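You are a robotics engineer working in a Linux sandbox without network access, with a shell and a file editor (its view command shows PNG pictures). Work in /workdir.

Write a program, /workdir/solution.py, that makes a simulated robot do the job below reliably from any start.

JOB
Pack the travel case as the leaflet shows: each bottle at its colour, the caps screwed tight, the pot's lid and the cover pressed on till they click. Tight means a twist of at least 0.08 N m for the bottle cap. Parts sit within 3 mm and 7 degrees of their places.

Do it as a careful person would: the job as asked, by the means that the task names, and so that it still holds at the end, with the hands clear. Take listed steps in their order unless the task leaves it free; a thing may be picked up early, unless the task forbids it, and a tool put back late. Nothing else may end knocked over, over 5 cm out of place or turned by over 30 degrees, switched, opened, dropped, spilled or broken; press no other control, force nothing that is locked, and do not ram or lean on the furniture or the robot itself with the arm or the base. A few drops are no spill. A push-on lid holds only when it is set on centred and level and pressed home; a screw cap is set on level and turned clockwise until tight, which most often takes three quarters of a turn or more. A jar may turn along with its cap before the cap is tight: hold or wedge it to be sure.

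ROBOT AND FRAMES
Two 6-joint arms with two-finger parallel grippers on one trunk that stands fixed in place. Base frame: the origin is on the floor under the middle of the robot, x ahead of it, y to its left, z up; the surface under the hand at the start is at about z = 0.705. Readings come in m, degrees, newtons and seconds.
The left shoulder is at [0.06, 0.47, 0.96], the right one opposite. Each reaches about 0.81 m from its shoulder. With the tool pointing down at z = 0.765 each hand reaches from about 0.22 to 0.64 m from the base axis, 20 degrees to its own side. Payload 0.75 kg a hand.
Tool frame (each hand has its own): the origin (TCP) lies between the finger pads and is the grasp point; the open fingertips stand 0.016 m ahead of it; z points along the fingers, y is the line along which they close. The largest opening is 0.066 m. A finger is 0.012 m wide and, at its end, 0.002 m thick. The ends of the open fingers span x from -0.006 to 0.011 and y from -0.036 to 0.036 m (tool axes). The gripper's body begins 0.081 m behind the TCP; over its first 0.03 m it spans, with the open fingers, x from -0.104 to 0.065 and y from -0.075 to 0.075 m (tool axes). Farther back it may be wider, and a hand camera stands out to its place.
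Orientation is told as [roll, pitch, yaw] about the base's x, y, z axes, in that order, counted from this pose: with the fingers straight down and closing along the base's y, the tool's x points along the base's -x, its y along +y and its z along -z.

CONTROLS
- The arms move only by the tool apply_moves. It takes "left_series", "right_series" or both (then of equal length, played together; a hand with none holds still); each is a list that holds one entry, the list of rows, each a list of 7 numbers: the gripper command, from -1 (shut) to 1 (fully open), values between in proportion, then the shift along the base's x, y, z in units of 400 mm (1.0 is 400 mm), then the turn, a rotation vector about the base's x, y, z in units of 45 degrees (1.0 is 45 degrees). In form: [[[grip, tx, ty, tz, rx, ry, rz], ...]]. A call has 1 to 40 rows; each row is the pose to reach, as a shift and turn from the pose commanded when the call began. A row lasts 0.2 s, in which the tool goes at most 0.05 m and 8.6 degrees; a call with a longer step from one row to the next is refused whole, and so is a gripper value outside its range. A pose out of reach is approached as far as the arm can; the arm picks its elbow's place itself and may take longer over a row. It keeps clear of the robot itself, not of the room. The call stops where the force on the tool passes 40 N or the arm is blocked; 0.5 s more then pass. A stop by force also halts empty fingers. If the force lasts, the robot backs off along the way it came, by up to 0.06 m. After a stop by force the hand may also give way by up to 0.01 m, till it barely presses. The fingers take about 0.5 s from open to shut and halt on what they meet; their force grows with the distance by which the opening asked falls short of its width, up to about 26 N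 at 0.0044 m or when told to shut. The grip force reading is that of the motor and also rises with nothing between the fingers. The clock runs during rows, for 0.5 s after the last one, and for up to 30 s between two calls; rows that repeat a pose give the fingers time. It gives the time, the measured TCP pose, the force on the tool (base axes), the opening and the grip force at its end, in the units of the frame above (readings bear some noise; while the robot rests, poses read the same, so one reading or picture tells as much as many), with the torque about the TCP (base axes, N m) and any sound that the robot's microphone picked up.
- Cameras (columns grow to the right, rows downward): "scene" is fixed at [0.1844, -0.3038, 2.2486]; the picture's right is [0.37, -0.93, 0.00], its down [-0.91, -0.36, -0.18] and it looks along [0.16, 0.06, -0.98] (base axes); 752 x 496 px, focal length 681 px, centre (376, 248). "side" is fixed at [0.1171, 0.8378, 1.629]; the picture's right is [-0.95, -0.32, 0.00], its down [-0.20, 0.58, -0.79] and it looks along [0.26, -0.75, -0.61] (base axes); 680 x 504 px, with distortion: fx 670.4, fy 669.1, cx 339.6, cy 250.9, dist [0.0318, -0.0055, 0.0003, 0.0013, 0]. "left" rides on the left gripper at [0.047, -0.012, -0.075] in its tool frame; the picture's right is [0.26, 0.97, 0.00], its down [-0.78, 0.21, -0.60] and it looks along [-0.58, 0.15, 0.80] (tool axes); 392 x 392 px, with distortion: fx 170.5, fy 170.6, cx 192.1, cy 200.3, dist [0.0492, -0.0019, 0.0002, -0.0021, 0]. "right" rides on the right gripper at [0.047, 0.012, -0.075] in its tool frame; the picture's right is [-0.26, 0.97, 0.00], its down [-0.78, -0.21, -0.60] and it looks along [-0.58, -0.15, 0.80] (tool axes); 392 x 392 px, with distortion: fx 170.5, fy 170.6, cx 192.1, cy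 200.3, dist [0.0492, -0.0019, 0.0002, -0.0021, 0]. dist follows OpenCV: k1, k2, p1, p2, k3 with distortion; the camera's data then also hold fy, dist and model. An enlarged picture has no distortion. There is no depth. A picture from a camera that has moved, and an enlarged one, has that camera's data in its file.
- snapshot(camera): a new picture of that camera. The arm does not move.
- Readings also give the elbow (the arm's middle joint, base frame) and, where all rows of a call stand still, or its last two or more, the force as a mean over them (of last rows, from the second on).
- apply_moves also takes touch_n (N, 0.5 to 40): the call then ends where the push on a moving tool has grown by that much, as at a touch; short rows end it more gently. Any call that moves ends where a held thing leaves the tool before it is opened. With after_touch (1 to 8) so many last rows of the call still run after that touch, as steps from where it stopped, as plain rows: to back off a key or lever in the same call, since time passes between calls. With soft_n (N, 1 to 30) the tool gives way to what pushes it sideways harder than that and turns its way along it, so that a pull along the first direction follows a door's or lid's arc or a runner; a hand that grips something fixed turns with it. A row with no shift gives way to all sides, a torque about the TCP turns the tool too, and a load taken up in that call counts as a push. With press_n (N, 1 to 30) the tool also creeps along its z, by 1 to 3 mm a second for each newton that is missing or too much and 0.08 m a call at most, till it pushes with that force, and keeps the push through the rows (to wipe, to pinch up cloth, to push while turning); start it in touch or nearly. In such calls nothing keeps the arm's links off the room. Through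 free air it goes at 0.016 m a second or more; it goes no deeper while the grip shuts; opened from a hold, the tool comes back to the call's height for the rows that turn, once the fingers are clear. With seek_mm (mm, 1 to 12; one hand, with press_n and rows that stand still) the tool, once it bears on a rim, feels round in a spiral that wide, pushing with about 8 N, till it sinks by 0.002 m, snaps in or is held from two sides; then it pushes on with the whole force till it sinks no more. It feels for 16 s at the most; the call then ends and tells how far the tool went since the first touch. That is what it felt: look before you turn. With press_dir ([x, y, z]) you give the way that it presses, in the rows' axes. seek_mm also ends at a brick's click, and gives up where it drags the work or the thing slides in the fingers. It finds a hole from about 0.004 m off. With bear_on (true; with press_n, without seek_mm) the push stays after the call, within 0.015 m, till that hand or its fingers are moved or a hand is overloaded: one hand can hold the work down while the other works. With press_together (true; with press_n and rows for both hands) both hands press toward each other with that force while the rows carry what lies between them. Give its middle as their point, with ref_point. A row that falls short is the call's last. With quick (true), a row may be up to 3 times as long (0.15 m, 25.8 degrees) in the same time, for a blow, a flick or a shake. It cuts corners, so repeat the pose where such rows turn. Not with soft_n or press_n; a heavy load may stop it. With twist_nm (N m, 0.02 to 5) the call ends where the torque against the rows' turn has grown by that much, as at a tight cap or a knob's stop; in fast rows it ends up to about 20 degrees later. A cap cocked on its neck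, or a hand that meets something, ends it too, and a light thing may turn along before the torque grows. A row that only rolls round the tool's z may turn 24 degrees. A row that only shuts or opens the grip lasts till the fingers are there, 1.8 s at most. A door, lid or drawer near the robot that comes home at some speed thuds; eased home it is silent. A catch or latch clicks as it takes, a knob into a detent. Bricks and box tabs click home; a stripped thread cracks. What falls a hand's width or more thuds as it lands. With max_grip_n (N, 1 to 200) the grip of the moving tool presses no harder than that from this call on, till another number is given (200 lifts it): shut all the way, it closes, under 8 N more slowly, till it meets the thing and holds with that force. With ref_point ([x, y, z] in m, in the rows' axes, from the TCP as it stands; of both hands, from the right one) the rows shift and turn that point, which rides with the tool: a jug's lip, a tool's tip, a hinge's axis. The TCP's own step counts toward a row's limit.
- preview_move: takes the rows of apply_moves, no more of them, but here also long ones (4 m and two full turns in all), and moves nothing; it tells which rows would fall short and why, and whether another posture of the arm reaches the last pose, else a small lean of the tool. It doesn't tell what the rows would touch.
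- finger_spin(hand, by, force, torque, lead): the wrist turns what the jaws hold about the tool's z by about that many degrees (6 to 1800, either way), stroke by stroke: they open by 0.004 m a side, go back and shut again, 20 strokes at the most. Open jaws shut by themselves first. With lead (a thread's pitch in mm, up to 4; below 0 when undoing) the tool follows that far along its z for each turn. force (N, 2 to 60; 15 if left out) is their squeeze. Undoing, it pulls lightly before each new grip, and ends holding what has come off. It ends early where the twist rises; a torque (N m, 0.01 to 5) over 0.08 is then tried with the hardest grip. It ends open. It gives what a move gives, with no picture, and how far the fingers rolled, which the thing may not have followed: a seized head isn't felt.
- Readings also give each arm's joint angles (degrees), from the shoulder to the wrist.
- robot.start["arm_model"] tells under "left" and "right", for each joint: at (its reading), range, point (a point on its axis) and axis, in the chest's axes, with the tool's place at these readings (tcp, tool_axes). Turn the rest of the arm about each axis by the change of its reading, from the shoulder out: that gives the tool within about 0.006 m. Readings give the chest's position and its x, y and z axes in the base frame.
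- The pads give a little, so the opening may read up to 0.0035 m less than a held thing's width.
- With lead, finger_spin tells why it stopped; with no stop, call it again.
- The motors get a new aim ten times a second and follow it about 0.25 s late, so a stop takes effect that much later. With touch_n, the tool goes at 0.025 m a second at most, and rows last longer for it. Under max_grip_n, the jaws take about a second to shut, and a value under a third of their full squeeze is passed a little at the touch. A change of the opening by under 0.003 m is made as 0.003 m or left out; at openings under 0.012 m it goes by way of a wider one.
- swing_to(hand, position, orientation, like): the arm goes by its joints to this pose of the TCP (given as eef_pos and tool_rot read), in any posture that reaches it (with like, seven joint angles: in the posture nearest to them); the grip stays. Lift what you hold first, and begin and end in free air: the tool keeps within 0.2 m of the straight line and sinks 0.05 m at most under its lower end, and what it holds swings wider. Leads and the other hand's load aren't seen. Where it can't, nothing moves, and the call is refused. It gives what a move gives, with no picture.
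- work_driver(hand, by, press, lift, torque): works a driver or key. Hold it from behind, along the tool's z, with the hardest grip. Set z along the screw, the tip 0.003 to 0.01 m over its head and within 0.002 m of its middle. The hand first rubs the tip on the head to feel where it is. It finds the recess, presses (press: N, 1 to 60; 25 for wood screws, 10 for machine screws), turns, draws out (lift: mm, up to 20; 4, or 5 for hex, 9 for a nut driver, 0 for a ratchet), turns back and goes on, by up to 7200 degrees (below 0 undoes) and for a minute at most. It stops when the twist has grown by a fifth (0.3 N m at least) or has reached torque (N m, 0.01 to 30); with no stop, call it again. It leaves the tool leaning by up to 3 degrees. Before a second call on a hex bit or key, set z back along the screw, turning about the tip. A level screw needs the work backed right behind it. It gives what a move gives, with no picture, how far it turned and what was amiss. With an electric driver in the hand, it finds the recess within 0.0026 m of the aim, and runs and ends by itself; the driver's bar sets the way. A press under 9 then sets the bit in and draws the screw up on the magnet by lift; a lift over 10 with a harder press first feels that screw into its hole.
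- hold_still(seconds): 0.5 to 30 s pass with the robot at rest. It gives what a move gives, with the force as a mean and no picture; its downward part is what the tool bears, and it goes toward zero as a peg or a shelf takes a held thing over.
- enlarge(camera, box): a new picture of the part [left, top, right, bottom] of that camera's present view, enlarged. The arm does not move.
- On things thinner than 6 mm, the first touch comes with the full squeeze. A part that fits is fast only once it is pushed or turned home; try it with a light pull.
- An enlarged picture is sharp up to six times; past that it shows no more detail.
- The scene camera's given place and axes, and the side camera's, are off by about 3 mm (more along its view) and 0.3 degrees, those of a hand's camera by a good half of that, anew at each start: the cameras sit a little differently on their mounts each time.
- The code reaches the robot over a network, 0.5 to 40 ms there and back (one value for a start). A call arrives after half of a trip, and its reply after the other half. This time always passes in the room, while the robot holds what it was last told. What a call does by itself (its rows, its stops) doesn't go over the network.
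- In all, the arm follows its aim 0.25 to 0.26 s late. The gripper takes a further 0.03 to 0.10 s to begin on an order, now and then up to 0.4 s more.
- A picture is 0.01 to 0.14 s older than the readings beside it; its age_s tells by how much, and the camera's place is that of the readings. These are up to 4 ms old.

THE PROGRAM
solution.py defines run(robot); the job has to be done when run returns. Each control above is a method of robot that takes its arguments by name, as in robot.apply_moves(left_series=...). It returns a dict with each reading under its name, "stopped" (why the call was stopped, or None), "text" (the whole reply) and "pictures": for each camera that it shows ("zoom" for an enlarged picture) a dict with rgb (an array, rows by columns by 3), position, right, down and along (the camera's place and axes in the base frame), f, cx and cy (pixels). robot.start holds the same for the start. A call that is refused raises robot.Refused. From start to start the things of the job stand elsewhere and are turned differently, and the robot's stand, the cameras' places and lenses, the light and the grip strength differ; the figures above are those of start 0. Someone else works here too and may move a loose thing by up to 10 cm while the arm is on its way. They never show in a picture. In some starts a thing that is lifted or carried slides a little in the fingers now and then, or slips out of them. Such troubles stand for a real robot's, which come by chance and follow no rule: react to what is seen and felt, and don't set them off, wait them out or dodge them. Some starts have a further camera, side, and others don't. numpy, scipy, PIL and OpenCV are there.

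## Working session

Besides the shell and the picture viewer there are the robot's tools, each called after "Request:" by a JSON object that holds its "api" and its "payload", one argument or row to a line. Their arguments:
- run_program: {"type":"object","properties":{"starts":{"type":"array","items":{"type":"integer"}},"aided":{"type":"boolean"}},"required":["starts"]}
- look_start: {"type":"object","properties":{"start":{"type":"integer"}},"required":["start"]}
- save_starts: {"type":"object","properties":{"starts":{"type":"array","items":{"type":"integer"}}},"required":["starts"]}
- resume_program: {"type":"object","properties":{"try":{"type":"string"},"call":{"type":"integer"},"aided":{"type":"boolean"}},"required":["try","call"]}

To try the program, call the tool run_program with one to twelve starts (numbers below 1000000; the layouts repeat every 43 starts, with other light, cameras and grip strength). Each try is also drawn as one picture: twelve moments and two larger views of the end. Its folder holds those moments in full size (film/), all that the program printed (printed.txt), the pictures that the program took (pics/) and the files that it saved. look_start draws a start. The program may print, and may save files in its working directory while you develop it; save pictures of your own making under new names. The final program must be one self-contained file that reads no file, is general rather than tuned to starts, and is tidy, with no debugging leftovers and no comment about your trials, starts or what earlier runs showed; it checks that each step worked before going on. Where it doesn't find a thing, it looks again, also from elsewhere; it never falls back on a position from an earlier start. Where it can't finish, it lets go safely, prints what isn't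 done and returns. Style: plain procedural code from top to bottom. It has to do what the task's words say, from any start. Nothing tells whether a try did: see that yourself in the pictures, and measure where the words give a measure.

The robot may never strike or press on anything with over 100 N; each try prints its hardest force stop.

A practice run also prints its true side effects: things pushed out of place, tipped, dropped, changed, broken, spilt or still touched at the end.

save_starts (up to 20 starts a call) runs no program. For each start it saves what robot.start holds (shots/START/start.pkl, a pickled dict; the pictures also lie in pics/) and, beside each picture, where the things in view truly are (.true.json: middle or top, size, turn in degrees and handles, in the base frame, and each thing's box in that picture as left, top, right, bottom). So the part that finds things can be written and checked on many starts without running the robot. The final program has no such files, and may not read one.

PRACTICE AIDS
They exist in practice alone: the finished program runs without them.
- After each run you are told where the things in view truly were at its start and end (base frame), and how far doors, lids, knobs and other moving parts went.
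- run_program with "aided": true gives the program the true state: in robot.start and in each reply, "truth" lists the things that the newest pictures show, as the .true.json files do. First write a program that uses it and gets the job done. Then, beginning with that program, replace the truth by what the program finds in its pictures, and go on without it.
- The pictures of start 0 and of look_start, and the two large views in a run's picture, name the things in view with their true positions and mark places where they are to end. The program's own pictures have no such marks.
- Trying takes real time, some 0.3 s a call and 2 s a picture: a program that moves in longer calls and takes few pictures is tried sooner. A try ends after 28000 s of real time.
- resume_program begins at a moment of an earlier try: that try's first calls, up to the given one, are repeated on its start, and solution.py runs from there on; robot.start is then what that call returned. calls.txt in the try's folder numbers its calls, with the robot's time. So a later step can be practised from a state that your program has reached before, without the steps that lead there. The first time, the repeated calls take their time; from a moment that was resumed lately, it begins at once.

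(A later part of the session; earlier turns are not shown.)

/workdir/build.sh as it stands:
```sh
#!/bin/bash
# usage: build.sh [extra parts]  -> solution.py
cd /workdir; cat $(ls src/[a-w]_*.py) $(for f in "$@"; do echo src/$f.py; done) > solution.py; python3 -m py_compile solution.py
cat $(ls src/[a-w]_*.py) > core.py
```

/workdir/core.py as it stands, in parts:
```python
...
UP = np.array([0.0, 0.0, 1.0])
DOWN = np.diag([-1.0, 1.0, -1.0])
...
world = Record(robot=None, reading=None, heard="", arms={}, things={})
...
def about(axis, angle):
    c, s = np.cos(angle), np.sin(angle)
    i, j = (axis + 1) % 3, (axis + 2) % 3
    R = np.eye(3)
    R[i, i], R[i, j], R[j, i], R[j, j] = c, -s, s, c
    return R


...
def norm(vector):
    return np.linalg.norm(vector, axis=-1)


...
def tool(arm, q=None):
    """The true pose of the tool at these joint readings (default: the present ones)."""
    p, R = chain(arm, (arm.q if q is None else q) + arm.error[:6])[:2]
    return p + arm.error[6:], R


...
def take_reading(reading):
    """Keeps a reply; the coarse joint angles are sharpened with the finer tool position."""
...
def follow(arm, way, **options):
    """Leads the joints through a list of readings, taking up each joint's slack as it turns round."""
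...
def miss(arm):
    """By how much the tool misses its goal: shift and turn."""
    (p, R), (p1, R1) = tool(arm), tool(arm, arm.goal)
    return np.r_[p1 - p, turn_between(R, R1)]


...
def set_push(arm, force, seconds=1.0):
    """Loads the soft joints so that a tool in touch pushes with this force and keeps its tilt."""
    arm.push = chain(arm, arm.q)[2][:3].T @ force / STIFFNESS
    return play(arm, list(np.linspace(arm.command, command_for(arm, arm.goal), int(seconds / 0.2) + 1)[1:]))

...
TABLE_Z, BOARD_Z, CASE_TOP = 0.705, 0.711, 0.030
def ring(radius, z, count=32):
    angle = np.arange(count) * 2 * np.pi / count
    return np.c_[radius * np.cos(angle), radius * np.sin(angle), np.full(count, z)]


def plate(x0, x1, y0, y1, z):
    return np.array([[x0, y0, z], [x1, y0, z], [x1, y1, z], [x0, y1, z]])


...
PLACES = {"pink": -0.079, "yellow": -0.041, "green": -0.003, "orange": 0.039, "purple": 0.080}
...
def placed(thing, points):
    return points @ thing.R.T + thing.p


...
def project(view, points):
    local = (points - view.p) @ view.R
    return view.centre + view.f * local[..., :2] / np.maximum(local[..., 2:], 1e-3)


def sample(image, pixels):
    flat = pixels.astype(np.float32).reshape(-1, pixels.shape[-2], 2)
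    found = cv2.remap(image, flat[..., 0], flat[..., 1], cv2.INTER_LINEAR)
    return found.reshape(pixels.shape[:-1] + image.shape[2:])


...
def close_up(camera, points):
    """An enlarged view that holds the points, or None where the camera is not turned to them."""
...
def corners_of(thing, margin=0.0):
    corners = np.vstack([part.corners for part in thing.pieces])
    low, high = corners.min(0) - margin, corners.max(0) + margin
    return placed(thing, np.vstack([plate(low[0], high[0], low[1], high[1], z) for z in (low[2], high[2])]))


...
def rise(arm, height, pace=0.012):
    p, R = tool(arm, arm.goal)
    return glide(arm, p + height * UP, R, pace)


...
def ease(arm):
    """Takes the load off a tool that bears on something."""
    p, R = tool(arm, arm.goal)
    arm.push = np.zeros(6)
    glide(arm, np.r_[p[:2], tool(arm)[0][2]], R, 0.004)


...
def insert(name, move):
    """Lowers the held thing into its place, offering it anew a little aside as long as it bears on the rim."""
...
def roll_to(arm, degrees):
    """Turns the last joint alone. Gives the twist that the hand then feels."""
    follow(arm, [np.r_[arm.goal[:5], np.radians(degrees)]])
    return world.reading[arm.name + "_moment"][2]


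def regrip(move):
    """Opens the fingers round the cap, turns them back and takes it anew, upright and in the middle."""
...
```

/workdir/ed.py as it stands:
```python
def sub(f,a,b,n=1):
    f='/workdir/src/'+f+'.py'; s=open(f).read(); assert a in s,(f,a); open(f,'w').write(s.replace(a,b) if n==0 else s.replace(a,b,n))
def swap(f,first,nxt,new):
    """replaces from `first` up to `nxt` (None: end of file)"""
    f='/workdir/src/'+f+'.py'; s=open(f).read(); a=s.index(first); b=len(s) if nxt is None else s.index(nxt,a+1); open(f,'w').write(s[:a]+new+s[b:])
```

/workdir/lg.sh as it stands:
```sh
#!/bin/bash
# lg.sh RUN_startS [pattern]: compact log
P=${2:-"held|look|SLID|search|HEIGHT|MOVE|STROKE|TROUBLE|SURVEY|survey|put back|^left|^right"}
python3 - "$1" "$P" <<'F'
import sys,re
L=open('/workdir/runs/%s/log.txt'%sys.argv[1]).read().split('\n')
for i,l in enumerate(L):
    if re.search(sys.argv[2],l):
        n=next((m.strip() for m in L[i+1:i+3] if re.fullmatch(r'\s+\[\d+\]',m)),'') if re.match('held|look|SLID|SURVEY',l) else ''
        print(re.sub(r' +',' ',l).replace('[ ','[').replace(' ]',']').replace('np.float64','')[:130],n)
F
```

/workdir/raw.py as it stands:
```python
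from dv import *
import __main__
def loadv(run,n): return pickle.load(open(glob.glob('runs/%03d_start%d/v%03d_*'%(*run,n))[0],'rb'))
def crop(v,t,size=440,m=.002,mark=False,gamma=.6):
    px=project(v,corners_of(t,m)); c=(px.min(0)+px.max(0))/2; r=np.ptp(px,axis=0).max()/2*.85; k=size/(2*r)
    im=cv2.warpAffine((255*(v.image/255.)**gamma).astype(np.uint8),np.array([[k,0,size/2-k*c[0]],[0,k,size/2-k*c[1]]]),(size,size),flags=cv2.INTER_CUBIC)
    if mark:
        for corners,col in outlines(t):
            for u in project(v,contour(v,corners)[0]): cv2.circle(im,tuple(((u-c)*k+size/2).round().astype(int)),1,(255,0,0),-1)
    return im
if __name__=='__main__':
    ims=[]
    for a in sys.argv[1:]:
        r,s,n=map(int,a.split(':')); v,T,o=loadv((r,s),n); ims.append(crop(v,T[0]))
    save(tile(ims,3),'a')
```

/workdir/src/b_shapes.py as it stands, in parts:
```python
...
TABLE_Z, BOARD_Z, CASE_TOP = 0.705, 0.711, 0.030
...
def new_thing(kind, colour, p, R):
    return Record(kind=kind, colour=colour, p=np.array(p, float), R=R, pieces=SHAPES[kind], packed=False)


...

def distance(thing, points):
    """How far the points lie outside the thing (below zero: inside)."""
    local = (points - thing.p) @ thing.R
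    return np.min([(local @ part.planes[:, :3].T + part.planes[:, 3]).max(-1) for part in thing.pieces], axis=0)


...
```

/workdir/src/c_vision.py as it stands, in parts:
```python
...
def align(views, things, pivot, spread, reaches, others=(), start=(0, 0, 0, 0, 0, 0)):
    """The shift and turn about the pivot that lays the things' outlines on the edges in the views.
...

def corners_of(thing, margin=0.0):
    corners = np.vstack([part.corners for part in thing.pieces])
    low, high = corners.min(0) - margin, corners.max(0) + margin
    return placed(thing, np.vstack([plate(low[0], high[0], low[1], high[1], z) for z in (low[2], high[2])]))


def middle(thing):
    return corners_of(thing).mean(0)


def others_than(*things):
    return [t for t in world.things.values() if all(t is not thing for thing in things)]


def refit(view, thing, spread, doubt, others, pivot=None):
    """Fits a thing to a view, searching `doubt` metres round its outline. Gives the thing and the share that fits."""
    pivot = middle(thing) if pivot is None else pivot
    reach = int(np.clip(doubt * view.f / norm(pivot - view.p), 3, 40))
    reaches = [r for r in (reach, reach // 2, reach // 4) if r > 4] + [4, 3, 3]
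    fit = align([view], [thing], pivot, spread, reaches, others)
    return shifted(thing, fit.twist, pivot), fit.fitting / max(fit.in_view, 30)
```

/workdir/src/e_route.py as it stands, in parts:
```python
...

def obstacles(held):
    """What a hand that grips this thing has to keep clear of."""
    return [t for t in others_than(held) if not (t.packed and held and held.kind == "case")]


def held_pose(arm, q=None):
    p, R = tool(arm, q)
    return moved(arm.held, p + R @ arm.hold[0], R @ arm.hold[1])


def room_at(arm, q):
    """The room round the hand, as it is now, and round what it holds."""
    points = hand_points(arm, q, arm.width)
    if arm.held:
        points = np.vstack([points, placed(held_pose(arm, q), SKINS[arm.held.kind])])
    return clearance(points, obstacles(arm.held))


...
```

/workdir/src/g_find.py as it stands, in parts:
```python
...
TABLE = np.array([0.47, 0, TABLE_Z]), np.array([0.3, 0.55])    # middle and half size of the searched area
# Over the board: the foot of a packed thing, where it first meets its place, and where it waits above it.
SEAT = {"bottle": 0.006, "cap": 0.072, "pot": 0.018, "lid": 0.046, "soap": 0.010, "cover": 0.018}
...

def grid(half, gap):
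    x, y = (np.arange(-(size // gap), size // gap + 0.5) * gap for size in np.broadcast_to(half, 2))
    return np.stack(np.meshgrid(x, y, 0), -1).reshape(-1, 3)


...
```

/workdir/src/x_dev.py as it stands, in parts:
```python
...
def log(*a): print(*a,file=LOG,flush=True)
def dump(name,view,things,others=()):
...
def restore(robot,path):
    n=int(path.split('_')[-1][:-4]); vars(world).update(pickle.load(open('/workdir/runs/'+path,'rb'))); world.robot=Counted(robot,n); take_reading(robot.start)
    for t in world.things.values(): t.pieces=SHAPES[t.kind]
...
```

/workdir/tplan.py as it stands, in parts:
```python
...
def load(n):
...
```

View /workdir/tmp/a.png

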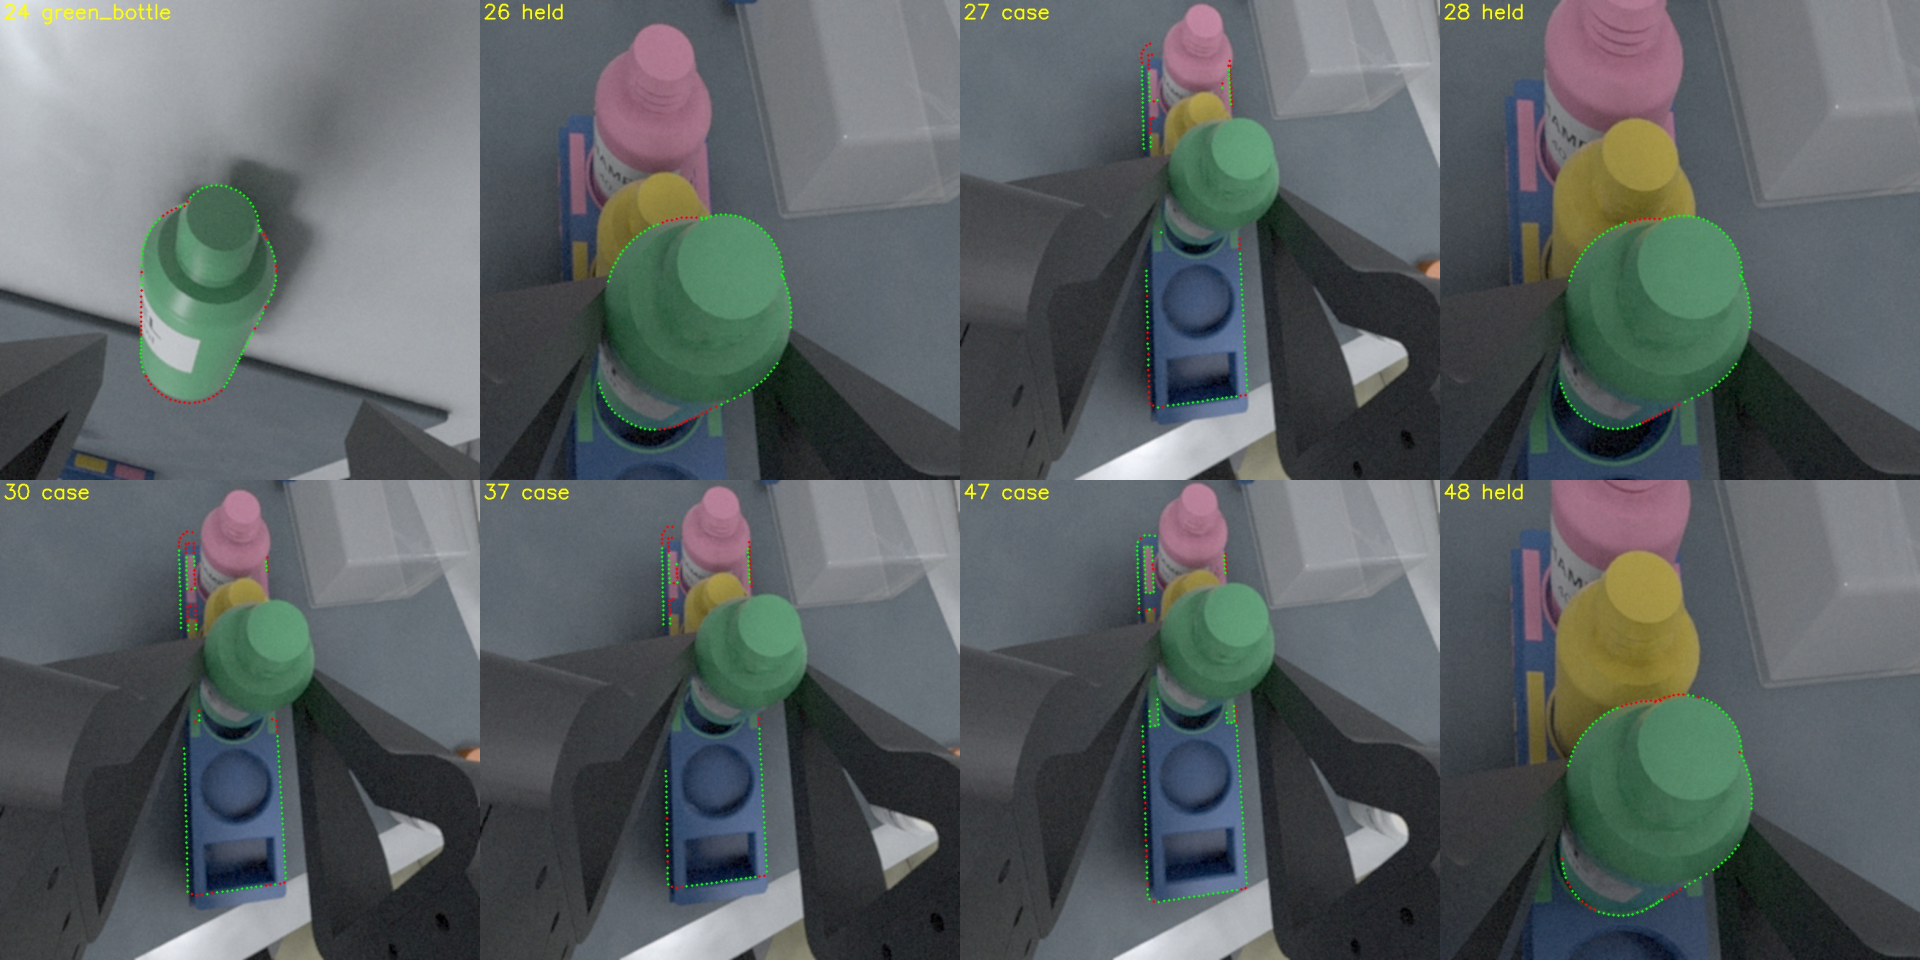

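```bash
cd /workdir; grep "STATE inserted" runs/024_start5/log.txt runs/024_start27/log.txt; cat > src/x_exp.py <<'F'
def angle(arm,col):
    close_up(arm.name,corners_of(world.things[col+' bottle'],0.03)); t=dump.truth
    b=[x for x in t if x['name']==col+' travel bottle'][0]; c=min((x for x in t if x['name']=='bottle cap'),key=lambda x:norm(np.array(x['centre'])-b['centre']-np.array([0,0,.04])))
    return b['yaw']-c['yaw'],b['yaw']
def run2(robot):
    import glob
    n=int([l for l in open('/workdir/runs/024_start5/log.txt') if 'STATE inserted pink cap' in l][0].split()[-1])
    restore(robot,'024_start5/state_%d.pkl'%n); arm=world.arms['left']; a0=angle(arm,'pink')
    move=Record(arm=arm,take=(np.array([0,0,0.0235]),about(2,0)@DOWN),width=0.025)
    def rep(tag):
        r=world.reading; a=angle(arm,'pink'); log(tag,'ang%.0f'%((a[0]-a0[0]+20)%360-20),'bot%.0f'%a[1],'q%.1f'%np.degrees(arm.q[5]),'lag%.2f'%np.degrees(arm.goal[5]-arm.q[5]),'Mz%.2f'%r['left_moment'][2],'Fz%.0f'%r['left_wrist_force'][2],'z%.1f'%((tool(arm)[0][2]-BOARD_Z)*1e3),miss(arm)[:2]*1e3,r['stopped'] or '')
    for stroke in range(3):
        if stroke: regrip(move)
        ease(arm); rise(arm,-0.002,0.004); set_push(arm,-5*UP,0.6)
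        roll_to(arm,150 if stroke<2 else -70); rep('stroke')
    set_push(arm,-16*UP,0.8); rep('push')
    q=-70
    for d in [5,5,5,5]+[3]*6+[2]*14:
        q+=d; roll_to(arm,q); rep('step')
    for i in range(3):
        take_reading(world.robot.hold_still(seconds=1.0)); rep('still')
    q-=45; roll_to(arm,q); rep('undo')
    for tw in (0.04,0.06,0.08,0.10,0.12,0.14):
        ok=follow(arm,[np.r_[arm.goal[:5],np.radians(x)] for x in np.degrees(arm.q[5])+np.arange(2,50,2)],twist_nm=tw); rep('twist %.2f %s'%(tw,ok)); log(world.reading['text'][:200] if tw==0.04 else '')
        follow(arm,[arm.goal-np.radians([0,0,0,0,0,25])]); rep('undo')
F
./build.sh x_dev x_exp
```

```text
runs/024_start5/log.txt:STATE inserted pink bottle 106
runs/024_start5/log.txt:STATE inserted yellow bottle 144
runs/024_start5/log.txt:STATE inserted green bottle 189
runs/024_start5/log.txt:STATE inserted pink cap 235
runs/024_start5/log.txt:STATE inserted yellow cap 402
runs/024_start5/log.txt:STATE inserted green cap 522
runs/024_start5/log.txt:STATE inserted pot 644
runs/024_start5/log.txt:STATE inserted lid 692
runs/024_start5/log.txt:STATE inserted soap 735
runs/024_start5/log.txt:STATE inserted cover 1026
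runs/024_start27/log.txt:STATE inserted pink bottle 132
runs/024_start27/log.txt:STATE inserted yellow bottle 169
runs/024_start27/log.txt:STATE inserted green bottle 218
runs/024_start27/log.txt:STATE inserted pink cap 251
runs/024_start27/log.txt:STATE inserted yellow cap 361
runs/024_start27/log.txt:STATE inserted green cap 468
runs/024_start27/log.txt:STATE inserted pot 606
runs/024_start27/log.txt:STATE inserted lid 660
runs/024_start27/log.txt:STATE inserted soap 711
runs/024_start27/log.txt:STATE inserted cover 801
```

Request:
{"api": "resume_program", "payload": {
  "try": "024_start5",
  "call": 235,
  "aided": true
}}

```text
start 5: the program ran to its end; ended at 395 s after 125 calls; force stops 0; side effects: tc cap2 is still touched; picture: runs/025_start5/film.png
truly, at the start (base frame, m): travel case middle [0.409, 0.054, 0.726], turned -92.0 degrees; pink travel bottle middle [0.472, 0.282, 0.75], turned -65.0 degrees; yellow travel bottle middle [0.509, 0.203, 0.75], turned 26.0 degrees; green travel bottle middle [0.364, 0.224, 0.75], turned 73.0 degrees; travel cream pot middle [0.268, 0.024, 0.729], turned -130.0 degrees; guest soap middle [0.346, -0.175, 0.739], turned -120.0 degrees; bottle cap middle [0.273, 0.078, 0.72], turned 1.0 degrees; bottle cap middle [0.298, 0.202, 0.72], turned 61.0 degrees; bottle cap middle [0.273, 0.26, 0.72], turned 27.0 degrees; pot lid middle [0.267, -0.145, 0.717], turned 42.0 degrees; clear case cover middle [0.517, -0.085, 0.759], turned -92.0 degrees; travel kit board middle [0.404, 0.055, 0.708], turned -92.0 degrees; travel case leaflet middle [0.392, -0.458, 0.838], turned -110.0 degrees
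truly, at the end (base frame, m): travel case middle [0.41, 0.055, 0.726], turned -93.0 degrees; pink travel bottle middle [0.414, 0.134, 0.756], turned 127.0 degrees; yellow travel bottle middle [0.412, 0.095, 0.756], turned -67.0 degrees; green travel bottle middle [0.411, 0.058, 0.756], turned -20.0 degrees; travel cream pot middle [0.268, 0.024, 0.729], turned -130.0 degrees; guest soap middle [0.346, -0.175, 0.739], turned -120.0 degrees; bottle cap middle [0.273, 0.078, 0.72], turned 1.0 degrees; bottle cap middle [0.413, 0.134, 0.792], turned 126.0 degrees; bottle cap middle [0.273, 0.26, 0.72], turned 27.0 degrees; pot lid middle [0.267, -0.145, 0.717], turned 42.0 degrees; clear case cover middle [0.517, -0.085, 0.759], turned -92.0 degrees; travel kit board middle [0.404, 0.055, 0.708], turned -92.0 degrees; travel case leaflet middle [0.392, -0.458, 0.838], turned -110.0 degrees; cotton wipe middle [0.69, -0.183, 0.707], its own corners [[0.649, -0.233, 0.706], [0.714, -0.24, 0.708], [0.73, -0.133, 0.706], [0.665, -0.126, 0.707]], 100% lying open
```

```bash
cd /workdir; grep -v "^   \[\|^held\|^$" runs/025_start5/log.txt | cut -c1-130
```

```text
stroke ang276 bot-163 q149.6 lag0.40 Mz0.01 Fz5 z97.3 [-0.4 -2. ] 
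 back      t292 z97.8 [ 1.7 -1.5  1.7] [-0.3 -0.2 -0.4] Fz2 Mz-0.01 w31.2 
 shut      t294 z97.5 [ 2.1 -2.   2. ] [-0.3 -0.4 -0.4] Fz2 Mz0.01 w23.7 
stroke ang220 bot-165 q149.2 lag0.80 Mz0.09 Fz8 z94.9 [ 2.  -0.4] 
 back      t323 z97.2 [-0.1 -0.7 -0.2] [ 0.1  0.2 -0. ] Fz-5 Mz-0.04 w30.7 
 shut      t324 z97.6 [-0.4 -0.6 -0.6] [ 0.3  0.2 -0. ] Fz0 Mz-0.02 w23.9 
stroke ang306 bot-167 q-70.5 lag0.50 Mz-0.04 Fz10 z96.4 [-0.3  0.7] 
push ang306 bot-167 q-70.3 lag0.30 Mz0.05 Fz19 z95.7 [-0.1 -0.1] 
step ang311 bot-167 q-65.5 lag0.50 Mz0.07 Fz19 z95.8 [ 0.1 -0.3] 
step ang316 bot-168 q-60.0 lag0.00 Mz0.01 Fz20 z95.7 [ 0.  -0.4] 
step ang320 bot-168 q-55.4 lag0.40 Mz0.04 Fz19 z95.6 [ 0.  -0.4] 
step ang325 bot-168 q-50.4 lag0.40 Mz0.08 Fz19 z95.5 [ 0.  -0.4] 
step ang328 bot-168 q-47.3 lag0.30 Mz0.04 Fz20 z95.5 [ 0.  -0.4] 
step ang331 bot-168 q-44.4 lag0.40 Mz0.04 Fz19 z95.4 [ 0.  -0.5] 
step ang333 bot-169 q-41.6 lag0.60 Mz0.12 Fz19 z95.4 [ 0.  -0.5] 
step ang336 bot-169 q-38.6 lag0.60 Mz0.02 Fz20 z95.4 [ 0.  -0.6] 
step ang339 bot-169 q-35.6 lag0.60 Mz0.12 Fz20 z95.4 [ 0.  -0.6] 
step ang-19 bot-170 q-32.7 lag0.70 Mz0.11 Fz21 z95.4 [-0.1 -0.6] 
step ang-18 bot-171 q-30.7 lag0.70 Mz0.10 Fz20 z95.4 [-0.1 -0.6] 
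step ang-17 bot-172 q-28.7 lag0.70 Mz0.09 Fz20 z95.3 [-0.1 -0.6] 
step ang-15 bot-172 q-26.9 lag0.90 Mz0.12 Fz20 z95.5 [-0.  -0.7] 
step ang-14 bot-173 q-24.6 lag0.60 Mz0.12 Fz19 z95.5 [-0.  -0.8] 
step ang-13 bot-174 q-22.8 lag0.80 Mz0.16 Fz19 z95.5 [-0.  -0.8] 
step ang-12 bot-175 q-20.6 lag0.60 Mz0.15 Fz18 z95.5 [-0.  -0.9] 
step ang-11 bot-176 q-18.5 lag0.50 Mz0.08 Fz20 z95.4 [ 0. -1.] 
step ang-11 bot-178 q-16.2 lag0.20 Mz0.08 Fz20 z95.4 [-0.1 -0.9] 
step ang-11 bot-179 q-14.8 lag0.80 Mz0.14 Fz21 z95.3 [-0.3 -1. ] 
step ang-11 bot179 q-12.7 lag0.70 Mz0.15 Fz21 z95.2 [-0.3 -1. ] 
step ang-11 bot177 q-10.7 lag0.70 Mz0.13 Fz20 z95.2 [-0.2 -1. ] 
step ang-10 bot176 q-8.8 lag0.80 Mz0.11 Fz21 z95.2 [-0.2 -1.1] 
step ang-11 bot173 q-6.5 lag0.50 Mz0.14 Fz20 z95.1 [-0.2 -1.1] 
step ang-10 bot172 q-4.8 lag0.80 Mz0.16 Fz20 z95.1 [-0.2 -1.2] 
still ang-11 bot171 q-4.2 lag0.20 Mz0.06 Fz20 z95.1 [-0.2 -1.2] 
still ang-11 bot171 q-4.2 lag0.20 Mz0.05 Fz19 z94.8 [-0.3 -1.4] 
still ang-11 bot171 q-4.2 lag0.20 Mz0.02 Fz20 z94.8 [-0.3 -1.4] 
undo ang-11 bot-145 q-48.2 lag-0.80 Mz-0.21 Fz22 z94.6 [-0.4 -1. ] 
twist 0.04 False ang-11 bot-147 q-46.4 lag0.00 Mz-0.06 Fz4 z94.7 [0. 0.] stopped in row 3 (left hand): the torque grew by the amou
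time_s: 357.2
left_eef_pos: [0.4141, 0.1382, 0.8065]
left_tool_rot: [-0.5, 2.1, 5.2]
left_wrist_force: [0.1, -1.4, 3.7]
left_moment: [0.02, 0.0, -0.06]
left_width: 0.0239
left_grip_force: 33.3
left_jo
undo ang-10 bot-121 q-71.7 lag0.30 Mz-0.04 Fz0 z95.1 [0.3 0.2] 
twist 0.06 True ang-11 bot-169 q-24.6 lag0.90 Mz0.01 Fz1 z95.0 [0.2 0.5] 
undo ang-10 bot-144 q-48.8 lag0.10 Mz-0.05 Fz1 z94.9 [0.9 0.3] 
twist 0.08 True ang-11 bot168 q-1.6 lag0.80 Mz0.05 Fz1 z95.0 [-0.3  0.6] 
undo ang-11 bot-167 q-26.4 lag0.60 Mz-0.05 Fz1 z95.0 [-0.1  0.2] 
twist 0.10 True ang-11 bot146 q20.8 lag0.80 Mz0.01 Fz1 z95.0 [-0.2  0.7] 
undo ang-11 bot171 q-4.5 lag1.10 Mz-0.01 Fz0 z95.1 [-0.1  0.3] 
twist 0.12 True ang-10 bot125 q42.2 lag1.30 Mz0.09 Fz5 z94.8 [-0.2  0.9] 
undo ang-11 bot149 q17.7 lag0.80 Mz-0.04 Fz0 z95.5 [0.8 0.3] 
twist 0.14 True ang-11 bot102 q64.7 lag1.00 Mz-0.01 Fz-0 z95.2 [0.4 0.8] 
undo ang-10 bot127 q39.9 lag0.80 Mz-0.05 Fz3 z95.2 [0.3 0.5] 
```

```bash
cd /workdir; cat > tmp/rect.py <<'F'
import sys; sys.path.insert(0,'/workdir')
from raw import *
ims=[]
for s,n in ((5,5),(0,5),(19,5),(27,None),(6,5),(20,47)):
    fs=sorted(glob.glob('runs/024_start%d/v*_case.pkl'%s)); f=fs[0] if n!=47 else glob.glob('runs/024_start20/v047*')[0]
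    v,(c,),o=pickle.load(open(f,'rb')); v.image=v.image.astype(np.float32)
    x,y=np.meshgrid(np.arange(-110,110,1/8),np.arange(-32,32,1/8)); P=placed(c,np.stack([x,y,30+0*x],-1)/1e3)
    im=sample(v.image,project(v,P)); im=(255*(im/255)**.55).astype(np.uint8)
    def pl(Q): 
        for q in Q: cv2.circle(im,(int((q[0]*1e3+110)*8),int((q[1]*1e3+32)*8)),1,(255,0,0),-1)
    for k in('pink','yellow','green'): pl(ring(0.019,0)+[PLACES[k],0,0])
    pl(ring(0.020,0)+[PLACES['orange'],0,0]); Q=plate(0.068,0.092,-0.019,0.019,0); pl(np.linspace(Q,np.roll(Q,1,0),8).reshape(-1,3))
    ims.append(im)
cv2.imwrite('tmp/a.png',np.vstack(ims[:4])[...,::-1])
F
python3 tmp/rect.py
```

```text
(no output)
```

View /workdir/tmp/a.png

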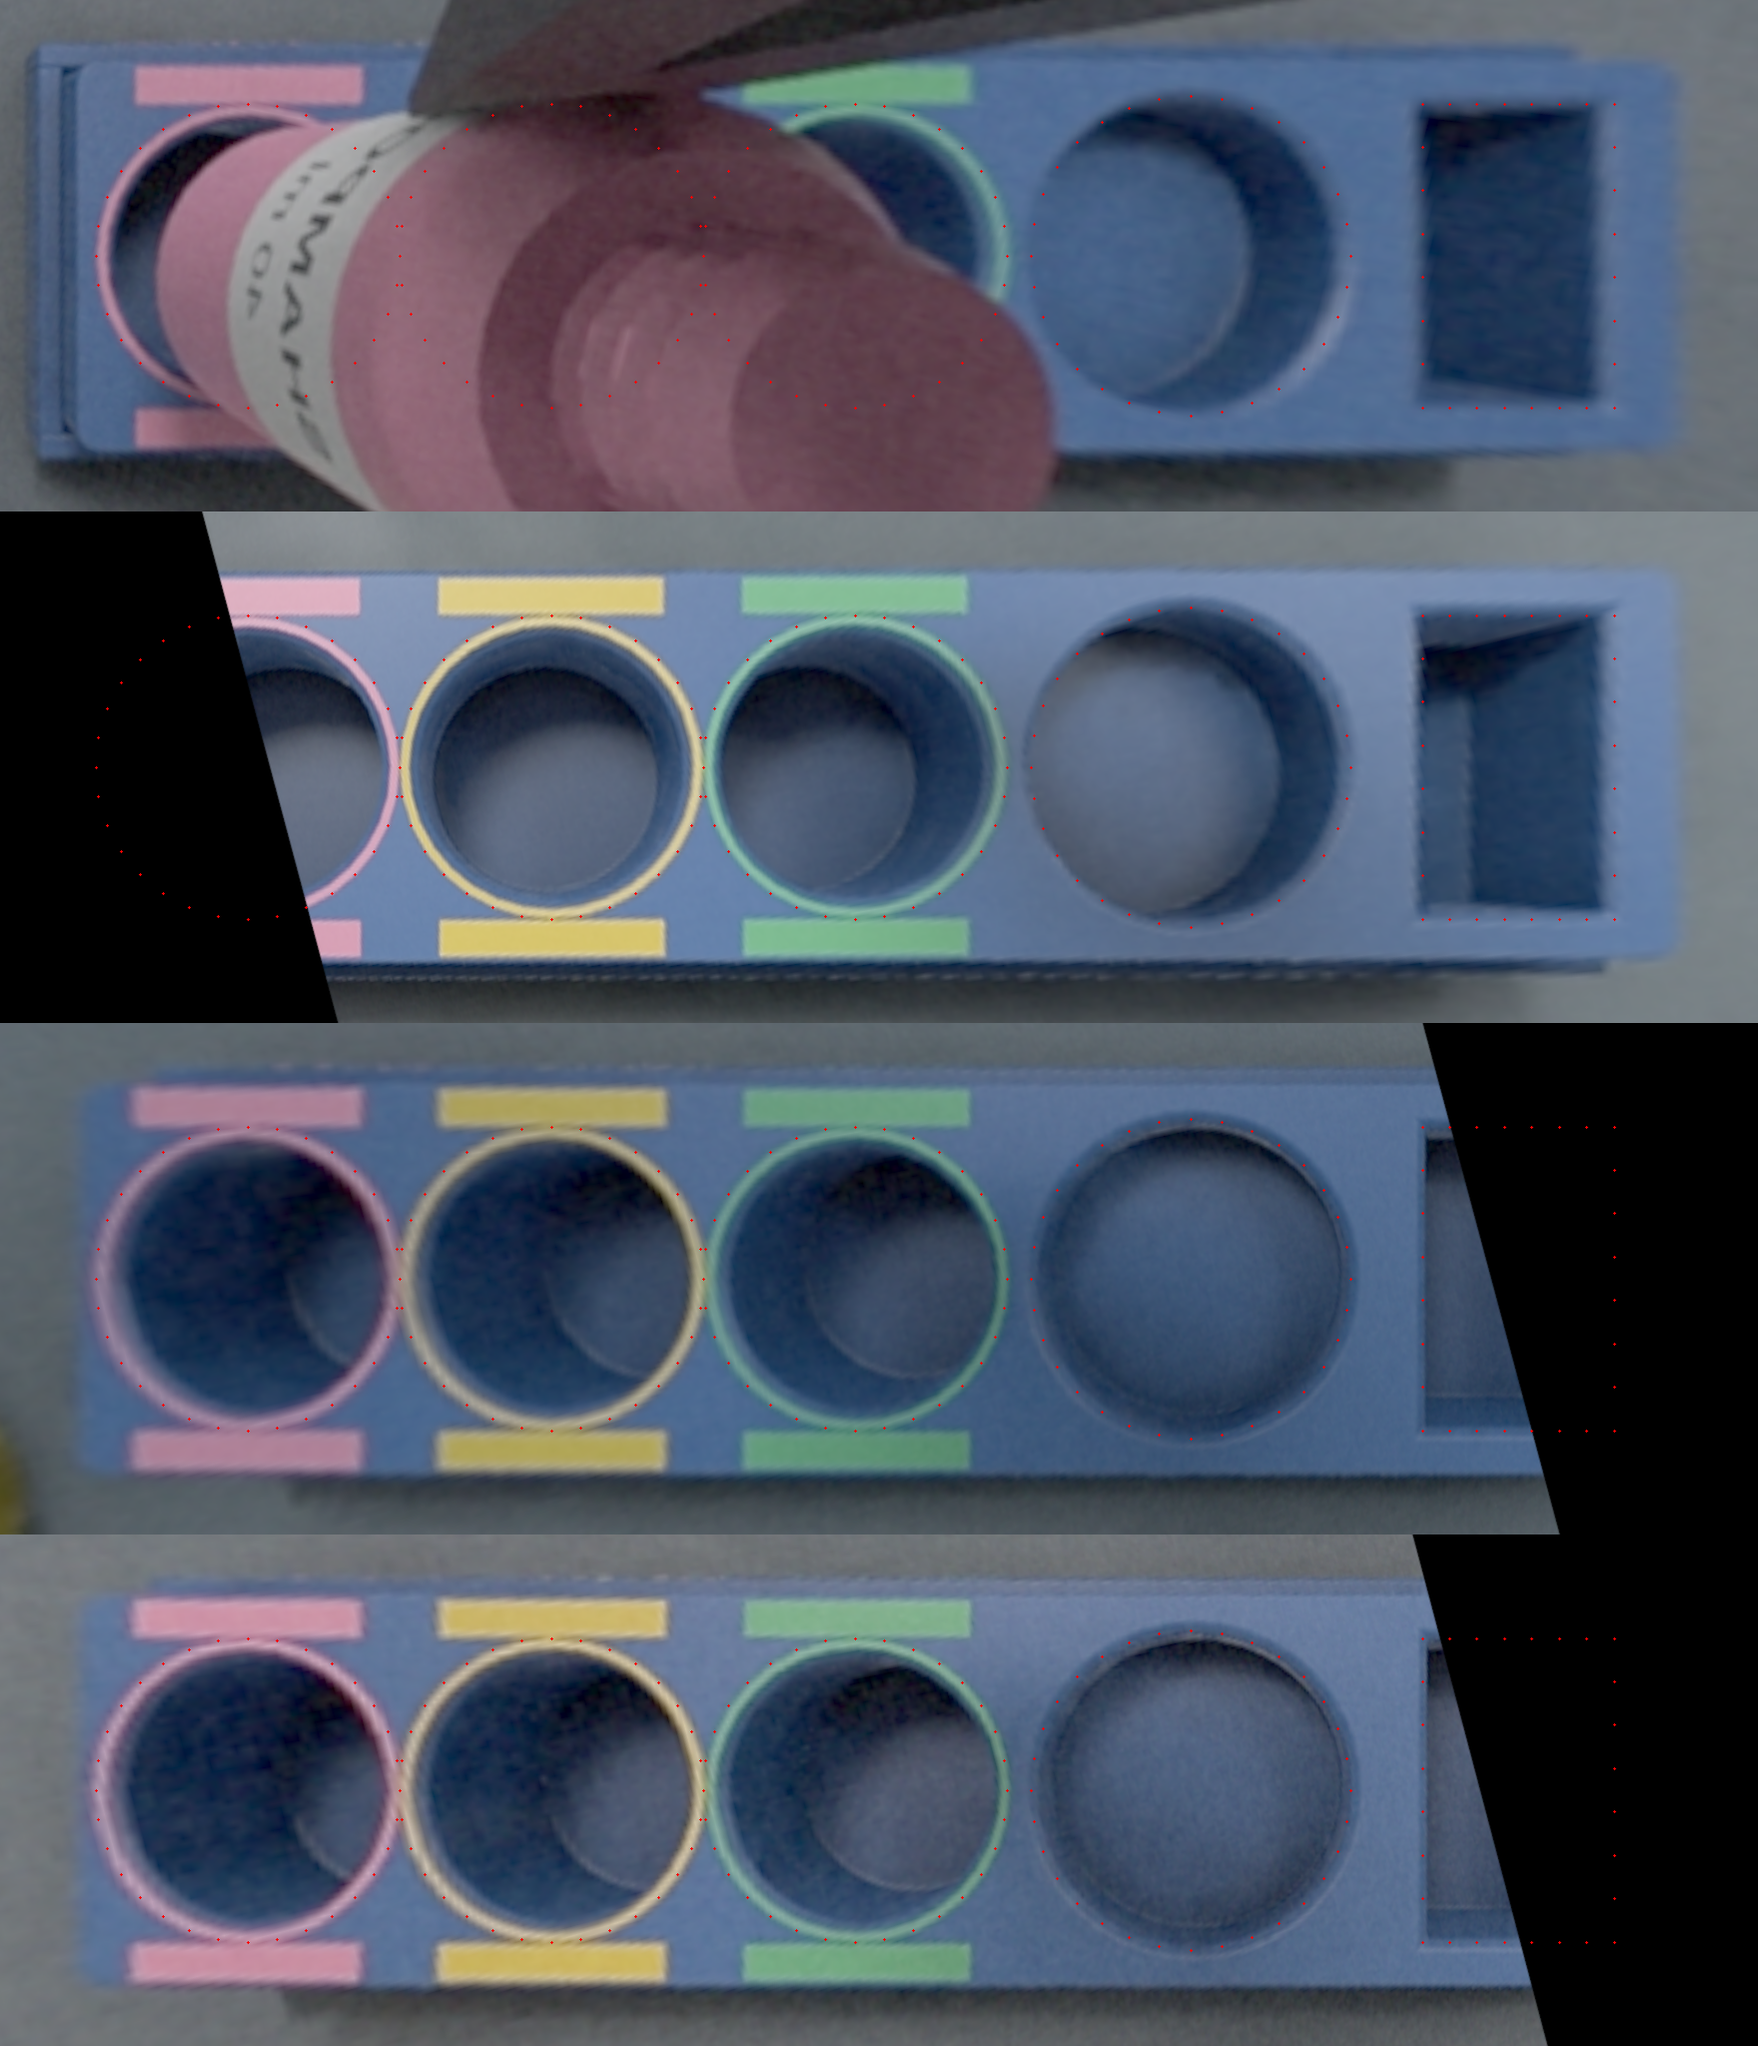

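```bash
cd /workdir; for s in 6 20; do ./lg.sh 024_start$s "MOVE|TROUBLE|survey |HEIGHT|SLID|put back|searched" | awk '/HEIGHT/{h=$0;n++;next} {if(n)print n"x " h; n=0; print}' | sed -n '12,60p' | cut -c1-100; echo; done
```

```text
MOVE yellow cap right True 0.025 t324 
1x HEIGHT yellow cap [0. 0. 0.] 5.7 [-0. 0.7] 
SLID [1.3 -0. -8.] [0.1 -0.5 -0.] 1.00 [41]
SLID [0.5 -0. -6.5] [0.2 0.2 0.] 1.00 [43]
SLID [0.4 0. -6.8] [-0.3 0.3 -0.] 1.00 [45]
 survey case 0.30 [0.1 -6.3 0.1] 
MOVE green cap left False 0.025 t575 
 survey case 0.51 [0.3 1. -0.] 
MOVE green cap right True 0.025 t612 
8x HEIGHT green cap [1.6 1.6 0.] 8.3 [-0.5 2.6] 
TROUBLE the cap is not in the fingers as it should be 
 survey case 0.46 [-0.3 -2.4 0.] 
MOVE pink cap right True 0.025 t767 
3x HEIGHT pink cap [1.2 0. 0.] 8.4 [-1.8 1.4] 
TROUBLE the cap is not in the fingers as it should be 
 survey case 0.48 [0.3 2. 0.1] 
MOVE pink cap right False 0.025 t857 
 survey case 0.51 [0.3 3. 0.1] 
MOVE pink cap right True 0.025 t911 
22x HEIGHT pink cap [2.4 -2.4 0.] 9.9 [0.9 -1.1] 
TROUBLE the pink cap does not go into its place 
 survey case 0.62 [-0.1 4.6 0.1] 
MOVE pink cap right True 0.025 t1228 
22x HEIGHT pink cap [2.4 -2.4 0.] 11.0 [1.3 -1.8] 
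TROUBLE the pink cap does not go into its place 
MOVE pink cap right True 0.025 t1537 
searched pink cap None 
TROUBLE the pink cap is not where it was 
MOVE pink cap right False 0.025 t1555 
TROUBLE the pink cap lies otherwise than planned 
MOVE pink cap right True 0.025 t1588 
22x HEIGHT pink cap [2.4 -2.4 0.] 10.7 [0.8 -2.] 
TROUBLE the pink cap does not go into its place 
MOVE pink cap right True 0.025 t1927 
22x HEIGHT pink cap [2.4 -2.4 0.] 11.5 [0.5 -1.2] 
TROUBLE the pink cap does not go into its place 
MOVE pink cap right True 0.025 t2252 
22x HEIGHT pink cap [2.4 -2.4 0.] 10.7 [1.3 -1.1] 
TROUBLE the pink cap does not go into its place 
MOVE pink cap right True 0.025 t2599 
22x HEIGHT pink cap [2.4 -2.4 0.] 10.7 [1.1 -0.9] 
TROUBLE the pink cap does not go into its place 
MOVE pink cap right True 0.025 t2925 
22x HEIGHT pink cap [2.4 -2.4 0.] 10.6 [1.6 -1.5] 
TROUBLE the pink cap does not go into its place 
MOVE pink cap right True 0.025 t3214 
22x HEIGHT pink cap [2.4 -2.4 0.] 10.6 [1.4 -1.3] 
TROUBLE the pink cap does not go into its place 
MOVE pink cap right True 0.025 t3527 

1x HEIGHT pink cap [0. 0. 0.] 7.2 [-1.4 -1.4] 
SLID [3.1 0. -7.] [0. -5.5 0.] 0.99 [68]
 survey case 0.50 [-1.9 -2.9 -0.1] 
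MOVE yellow cap left False 0.025 t748 
 survey case 0.51 [-2.1 -2.8 -0.2] 
MOVE yellow cap right True 0.025 t788 
TROUBLE the case is not where it was 
 survey case 0.51 [-2.3 -2.7 -0.2] 
MOVE yellow cap right True 0.025 t835 
TROUBLE the case is not where it was 
 survey case 0.52 [-1.9 -2.8 -0.1] 
MOVE yellow cap right True 0.025 t887 
TROUBLE the case is not where it was 
 survey case 0.53 [-2.1 -2.7 -0.2] 
MOVE yellow cap right True 0.025 t930 
TROUBLE the case is not where it was 
 survey case 0.53 [-1.9 -2.7 -0.1] 
MOVE yellow cap right True 0.025 t978 
TROUBLE the case is not where it was 
 survey case 0.53 [-1.7 -2.8 -0.1] 
 survey yellow cap 0.96 [-2.2 -2.6 0.1] 
MOVE yellow cap right True 0.025 t1029 
TROUBLE the case is not where it was 
 survey case 0.56 [-2.1 -2.6 -0.2] 
MOVE yellow cap right True 0.025 t1077 
TROUBLE the cap is not in the fingers as it should be 
 survey case 0.53 [0.4 -0.2 -0.] 
MOVE yellow cap right True 0.025 t1105 
10x HEIGHT yellow cap [-1.6 1.6 0.] 11.6 [-2.4 0.9] 
SLID [-0. -0. -0.6] [-0.2 23.8 0.] 1.00 [134]
1x HEIGHT yellow cap [-2.2 0. 0.] 6.6 [-4.9 -0.4] 
TROUBLE the cap is not in the fingers as it should be 
 survey case 0.54 [1.1 0.2 -0.1] 
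MOVE yellow cap right True 0.025 t1282 
SLID [1.4 0.1 -3.8] [0.9 -3.6 -0.1] 0.94 [137]
22x HEIGHT yellow cap [2.4 -2.4 0.] 11.4 [2.3 -2.8] 
TROUBLE the yellow cap does not go into its place 
 survey case 0.50 [1.3 -0. -0.1] 
 survey cover 0.82 [2.9 -3.1 -0.4] 
MOVE yellow cap right True 0.025 t1626 
SLID [0.9 -0. -3.6] [0.3 -2.1 -0.] 0.97 [175]
22x HEIGHT yellow cap [2.4 -2.4 0.] 11.8 [2.1 -2.1] 
TROUBLE the yellow cap does not go into its place 
 survey case 0.54 [0.1 0.7 -0.1] 
MOVE yellow cap right True 0.025 t1905 
22x HEIGHT yellow cap [2.4 -2.4 0.] 12.1 [1.6 -3.4] 
TROUBLE the yellow cap does not go into its place 
 survey case 0.70 [3.4 -0.4 -0.1] 
MOVE yellow cap right True 0.025 t2241 
```

```bash
cd /workdir; mkdir -p bak/c7 && cp src/*.py bak/c7/; cat ed.py; python3 - <<'F'
from ed import *
sub('src/c_vision.py','''def others_than(*things):
    return [t for t in world.things.values() if all(t is not thing for thing in things)]


def refit(view, thing, spread, doubt, others, pivot=None):
    """Fits a thing to a view, searching `doubt` metres round its outline. Gives the thing and the share that fits."""
    pivot = middle(thing) if pivot is None else pivot
    reach = int(np.clip(doubt * view.f / norm(pivot - view.p), 3, 40))
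    reaches = [r for r in (reach, reach // 2, reach // 4) if r > 4] + [4, 3, 3]
    fit = align([view], [thing], pivot, spread, reaches, others)
''','''def refit(view, thing, spread, doubt, others, pivot=None):
    """Fits a thing to a view, searching `doubt` metres round its outline. Gives the thing and the share that fits."""
    pivot = middle(thing) if pivot is None else pivot
    reach = int(np.clip(doubt * view.f / norm(pivot - view.p), 3, 40))
    reaches = [r for r in (reach, reach // 2, reach // 4) if r > 4] + [4, 3, 3]
    fit = align([view], [thing, *contents(thing)], pivot, spread, reaches, others)
''')
swap('src/c_vision.py','def corners_of(','def refit(','')
s=open('src/b_shapes.py').read()
s=s.replace('''def distance(thing, points):''','''def corners_of(thing, margin=0.0):
    corners = np.vstack([part.corners for part in thing.pieces])
    low, high = corners.min(0) - margin, corners.max(0) + margin
    return placed(thing, np.vstack([plate(low[0], high[0], low[1], high[1], z) for z in (low[2], high[2])]))


def middle(thing):
    return corners_of(thing).mean(0)


def distance(thing, points):''')
s+='''

# ---------------------------------------------------------------- the map

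KIT = {"case": ("case", "blue"), "cover": ("cover", "clear"), "pink bottle": ("bottle", "pink"),
       "yellow bottle": ("bottle", "yellow"), "green bottle": ("bottle", "green"), "soap": ("soap", "purple"),
       "lid": ("lid", "orange"), "pot": ("pot", "white"),
       "pink cap": ("cap", "white"), "yellow cap": ("cap", "white"), "green cap": ("cap", "white")}
# Over the board: the foot of a packed thing, where it first meets its place, and where it waits above it.
SEAT = {"bottle": 0.006, "cap": 0.072, "pot": 0.018, "lid": 0.046, "soap": 0.010, "cover": 0.018}
MOUTH = {"bottle": CASE_TOP, "cap": 0.084, "pot": CASE_TOP, "lid": 0.054, "soap": CASE_TOP, "cover": CASE_TOP}
HOVER = {"bottle": 0.055, "cap": 0.129, "pot": 0.055, "lid": 0.105, "soap": 0.055, "cover": 0.102}


def seat(name, case=None):
    """The thing of this name as it sits in the packed case."""
    case, (kind, colour) = case or world.things["case"], KIT[name]
    x = {"pot": PLACES["orange"], "cover": 0}.get(kind, PLACES.get(name.split()[0], PLACES.get(colour)))
    return new_thing(kind, colour, placed(case, np.array([x, 0, SEAT[kind]])), case.R)


def packed(name):
    return Record(**{**vars(seat(name)), "packed": True})


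def contents(thing):
    """What is packed in the thing, if it is the case."""
    return [seat(name, thing) for name, other in world.things.items() if other.packed and thing.kind == "case"]


def others_than(*things):
    """The map without these things and their contents."""
    case = any(thing and thing.kind == "case" for thing in things)
    return [t for t in world.things.values() if all(t is not thing for thing in things) and not (case and t.packed)]


def enter(name, thing):
    """Puts a thing on the map; what is packed goes along with the case."""
    world.things[name] = thing
    for other, content in list(world.things.items()) if name == "case" else ():
        if content.packed:
            world.things[other] = packed(other)
'''
open('src/b_shapes.py','w').write(s)
swap('src/g_find.py','KIT = {','TABLE = ','')
swap('src/g_find.py','# Over the board: the foot','def grid(','\n\n')
swap('src/e_route.py','def obstacles(','def held_pose(','')
F
sed -i 's/obstacles(arm.held)/others_than(arm.held)/' src/e_route.py; grep -n "obstacles(" src/*.py; sed -n 1,25p src/g_find.py
```

```text
def sub(f,a,b,n=1):
    f='/workdir/src/'+f+'.py'; s=open(f).read(); assert a in s,(f,a); open(f,'w').write(s.replace(a,b) if n==0 else s.replace(a,b,n))
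def swap(f,first,nxt,new):
    """replaces from `first` up to `nxt` (None: end of file)"""
    f='/workdir/src/'+f+'.py'; s=open(f).read(); a=s.index(first); b=len(s) if nxt is None else s.index(nxt,a+1); open(f,'w').write(s[:a]+new+s[b:])
src/e_route.py:26:def obstacles(held):
src/h_plan.py:69:    board, others = world.things["board"], [t for t in obstacles(thing) if t.kind != "board"]
src/h_plan.py:97:    ends, others = 1 + np.arange(len(goals)), obstacles(thing)
src/i_handle.py:90:    others = obstacles(world.things[name])

# ---------------------------------------------------------------- finding things

LEVEL, ON_SIDE, ON_FACE, OVERTURNED = np.eye(3), about(0, np.pi / 2), about(1, np.pi / 2), about(1, np.pi)
ROUND = ("bottle", "cap", "pot", "lid")
ASKEW = about(1, 0.4)
RESTS = {"bottle": [LEVEL, ON_FACE], "cap": [LEVEL, ASKEW, ON_FACE], "pot": [LEVEL, ON_FACE, OVERTURNED],
         "lid": [LEVEL, ON_FACE], "soap": [LEVEL, ON_SIDE, ON_FACE], "cover": [LEVEL, ON_SIDE]}
KIT = {"case": ("case", "blue"), "cover": ("cover", "clear"), "pink bottle": ("bottle", "pink"),
       "yellow bottle": ("bottle", "yellow"), "green bottle": ("bottle", "green"), "soap": ("soap", "purple"),
       "lid": ("lid", "orange"), "pot": ("pot", "white"),
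       "pink cap": ("cap", "white"), "yellow cap": ("cap", "white"), "green cap": ("cap", "white")}
TABLE = np.array([0.47, 0, TABLE_Z]), np.array([0.3, 0.55])    # middle and half size of the searched area
# Over the board: the foot of a packed thing, where it first meets its place, and where it waits above it.
SEAT = {"bottle": 0.006, "cap": 0.072, "pot": 0.018, "lid": 0.046, "soap": 0.010, "cover": 0.018}
MOUTH = {"bottle": CASE_TOP, "cap": 0.084, "pot": CASE_TOP, "lid": 0.054, "soap": CASE_TOP, "cover": CASE_TOP}
HOVER = {"bottle": 0.055, "cap": 0.129, "pot": 0.055, "lid": 0.105, "soap": 0.055, "cover": 0.102}


def seat(name):
    """The thing of this name as it sits in the packed case."""
    case, (kind, colour) = world.things["case"], KIT[name]
    x = {"pot": PLACES["orange"], "cover": 0}.get(kind, PLACES.get(name.split()[0], PLACES.get(colour)))
    return new_thing(kind, colour, placed(case, np.array([x, 0, SEAT[kind]])), case.R)
Traceback (most recent call last):
  File "<stdin>", line 2, in <module>
  File "/workdir/ed.py", line 2, in sub
    f='/workdir/src/'+f+'.py'; s=open(f).read(); assert a in s,(f,a); open(f,'w').write(s.replace(a,b) if n==0 else s.replace(a,b,n))
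                                 ~~~~^^^
FileNotFoundError: [Errno 2] No such file or directory: '/workdir/src/src/c_vision.py.py'
```

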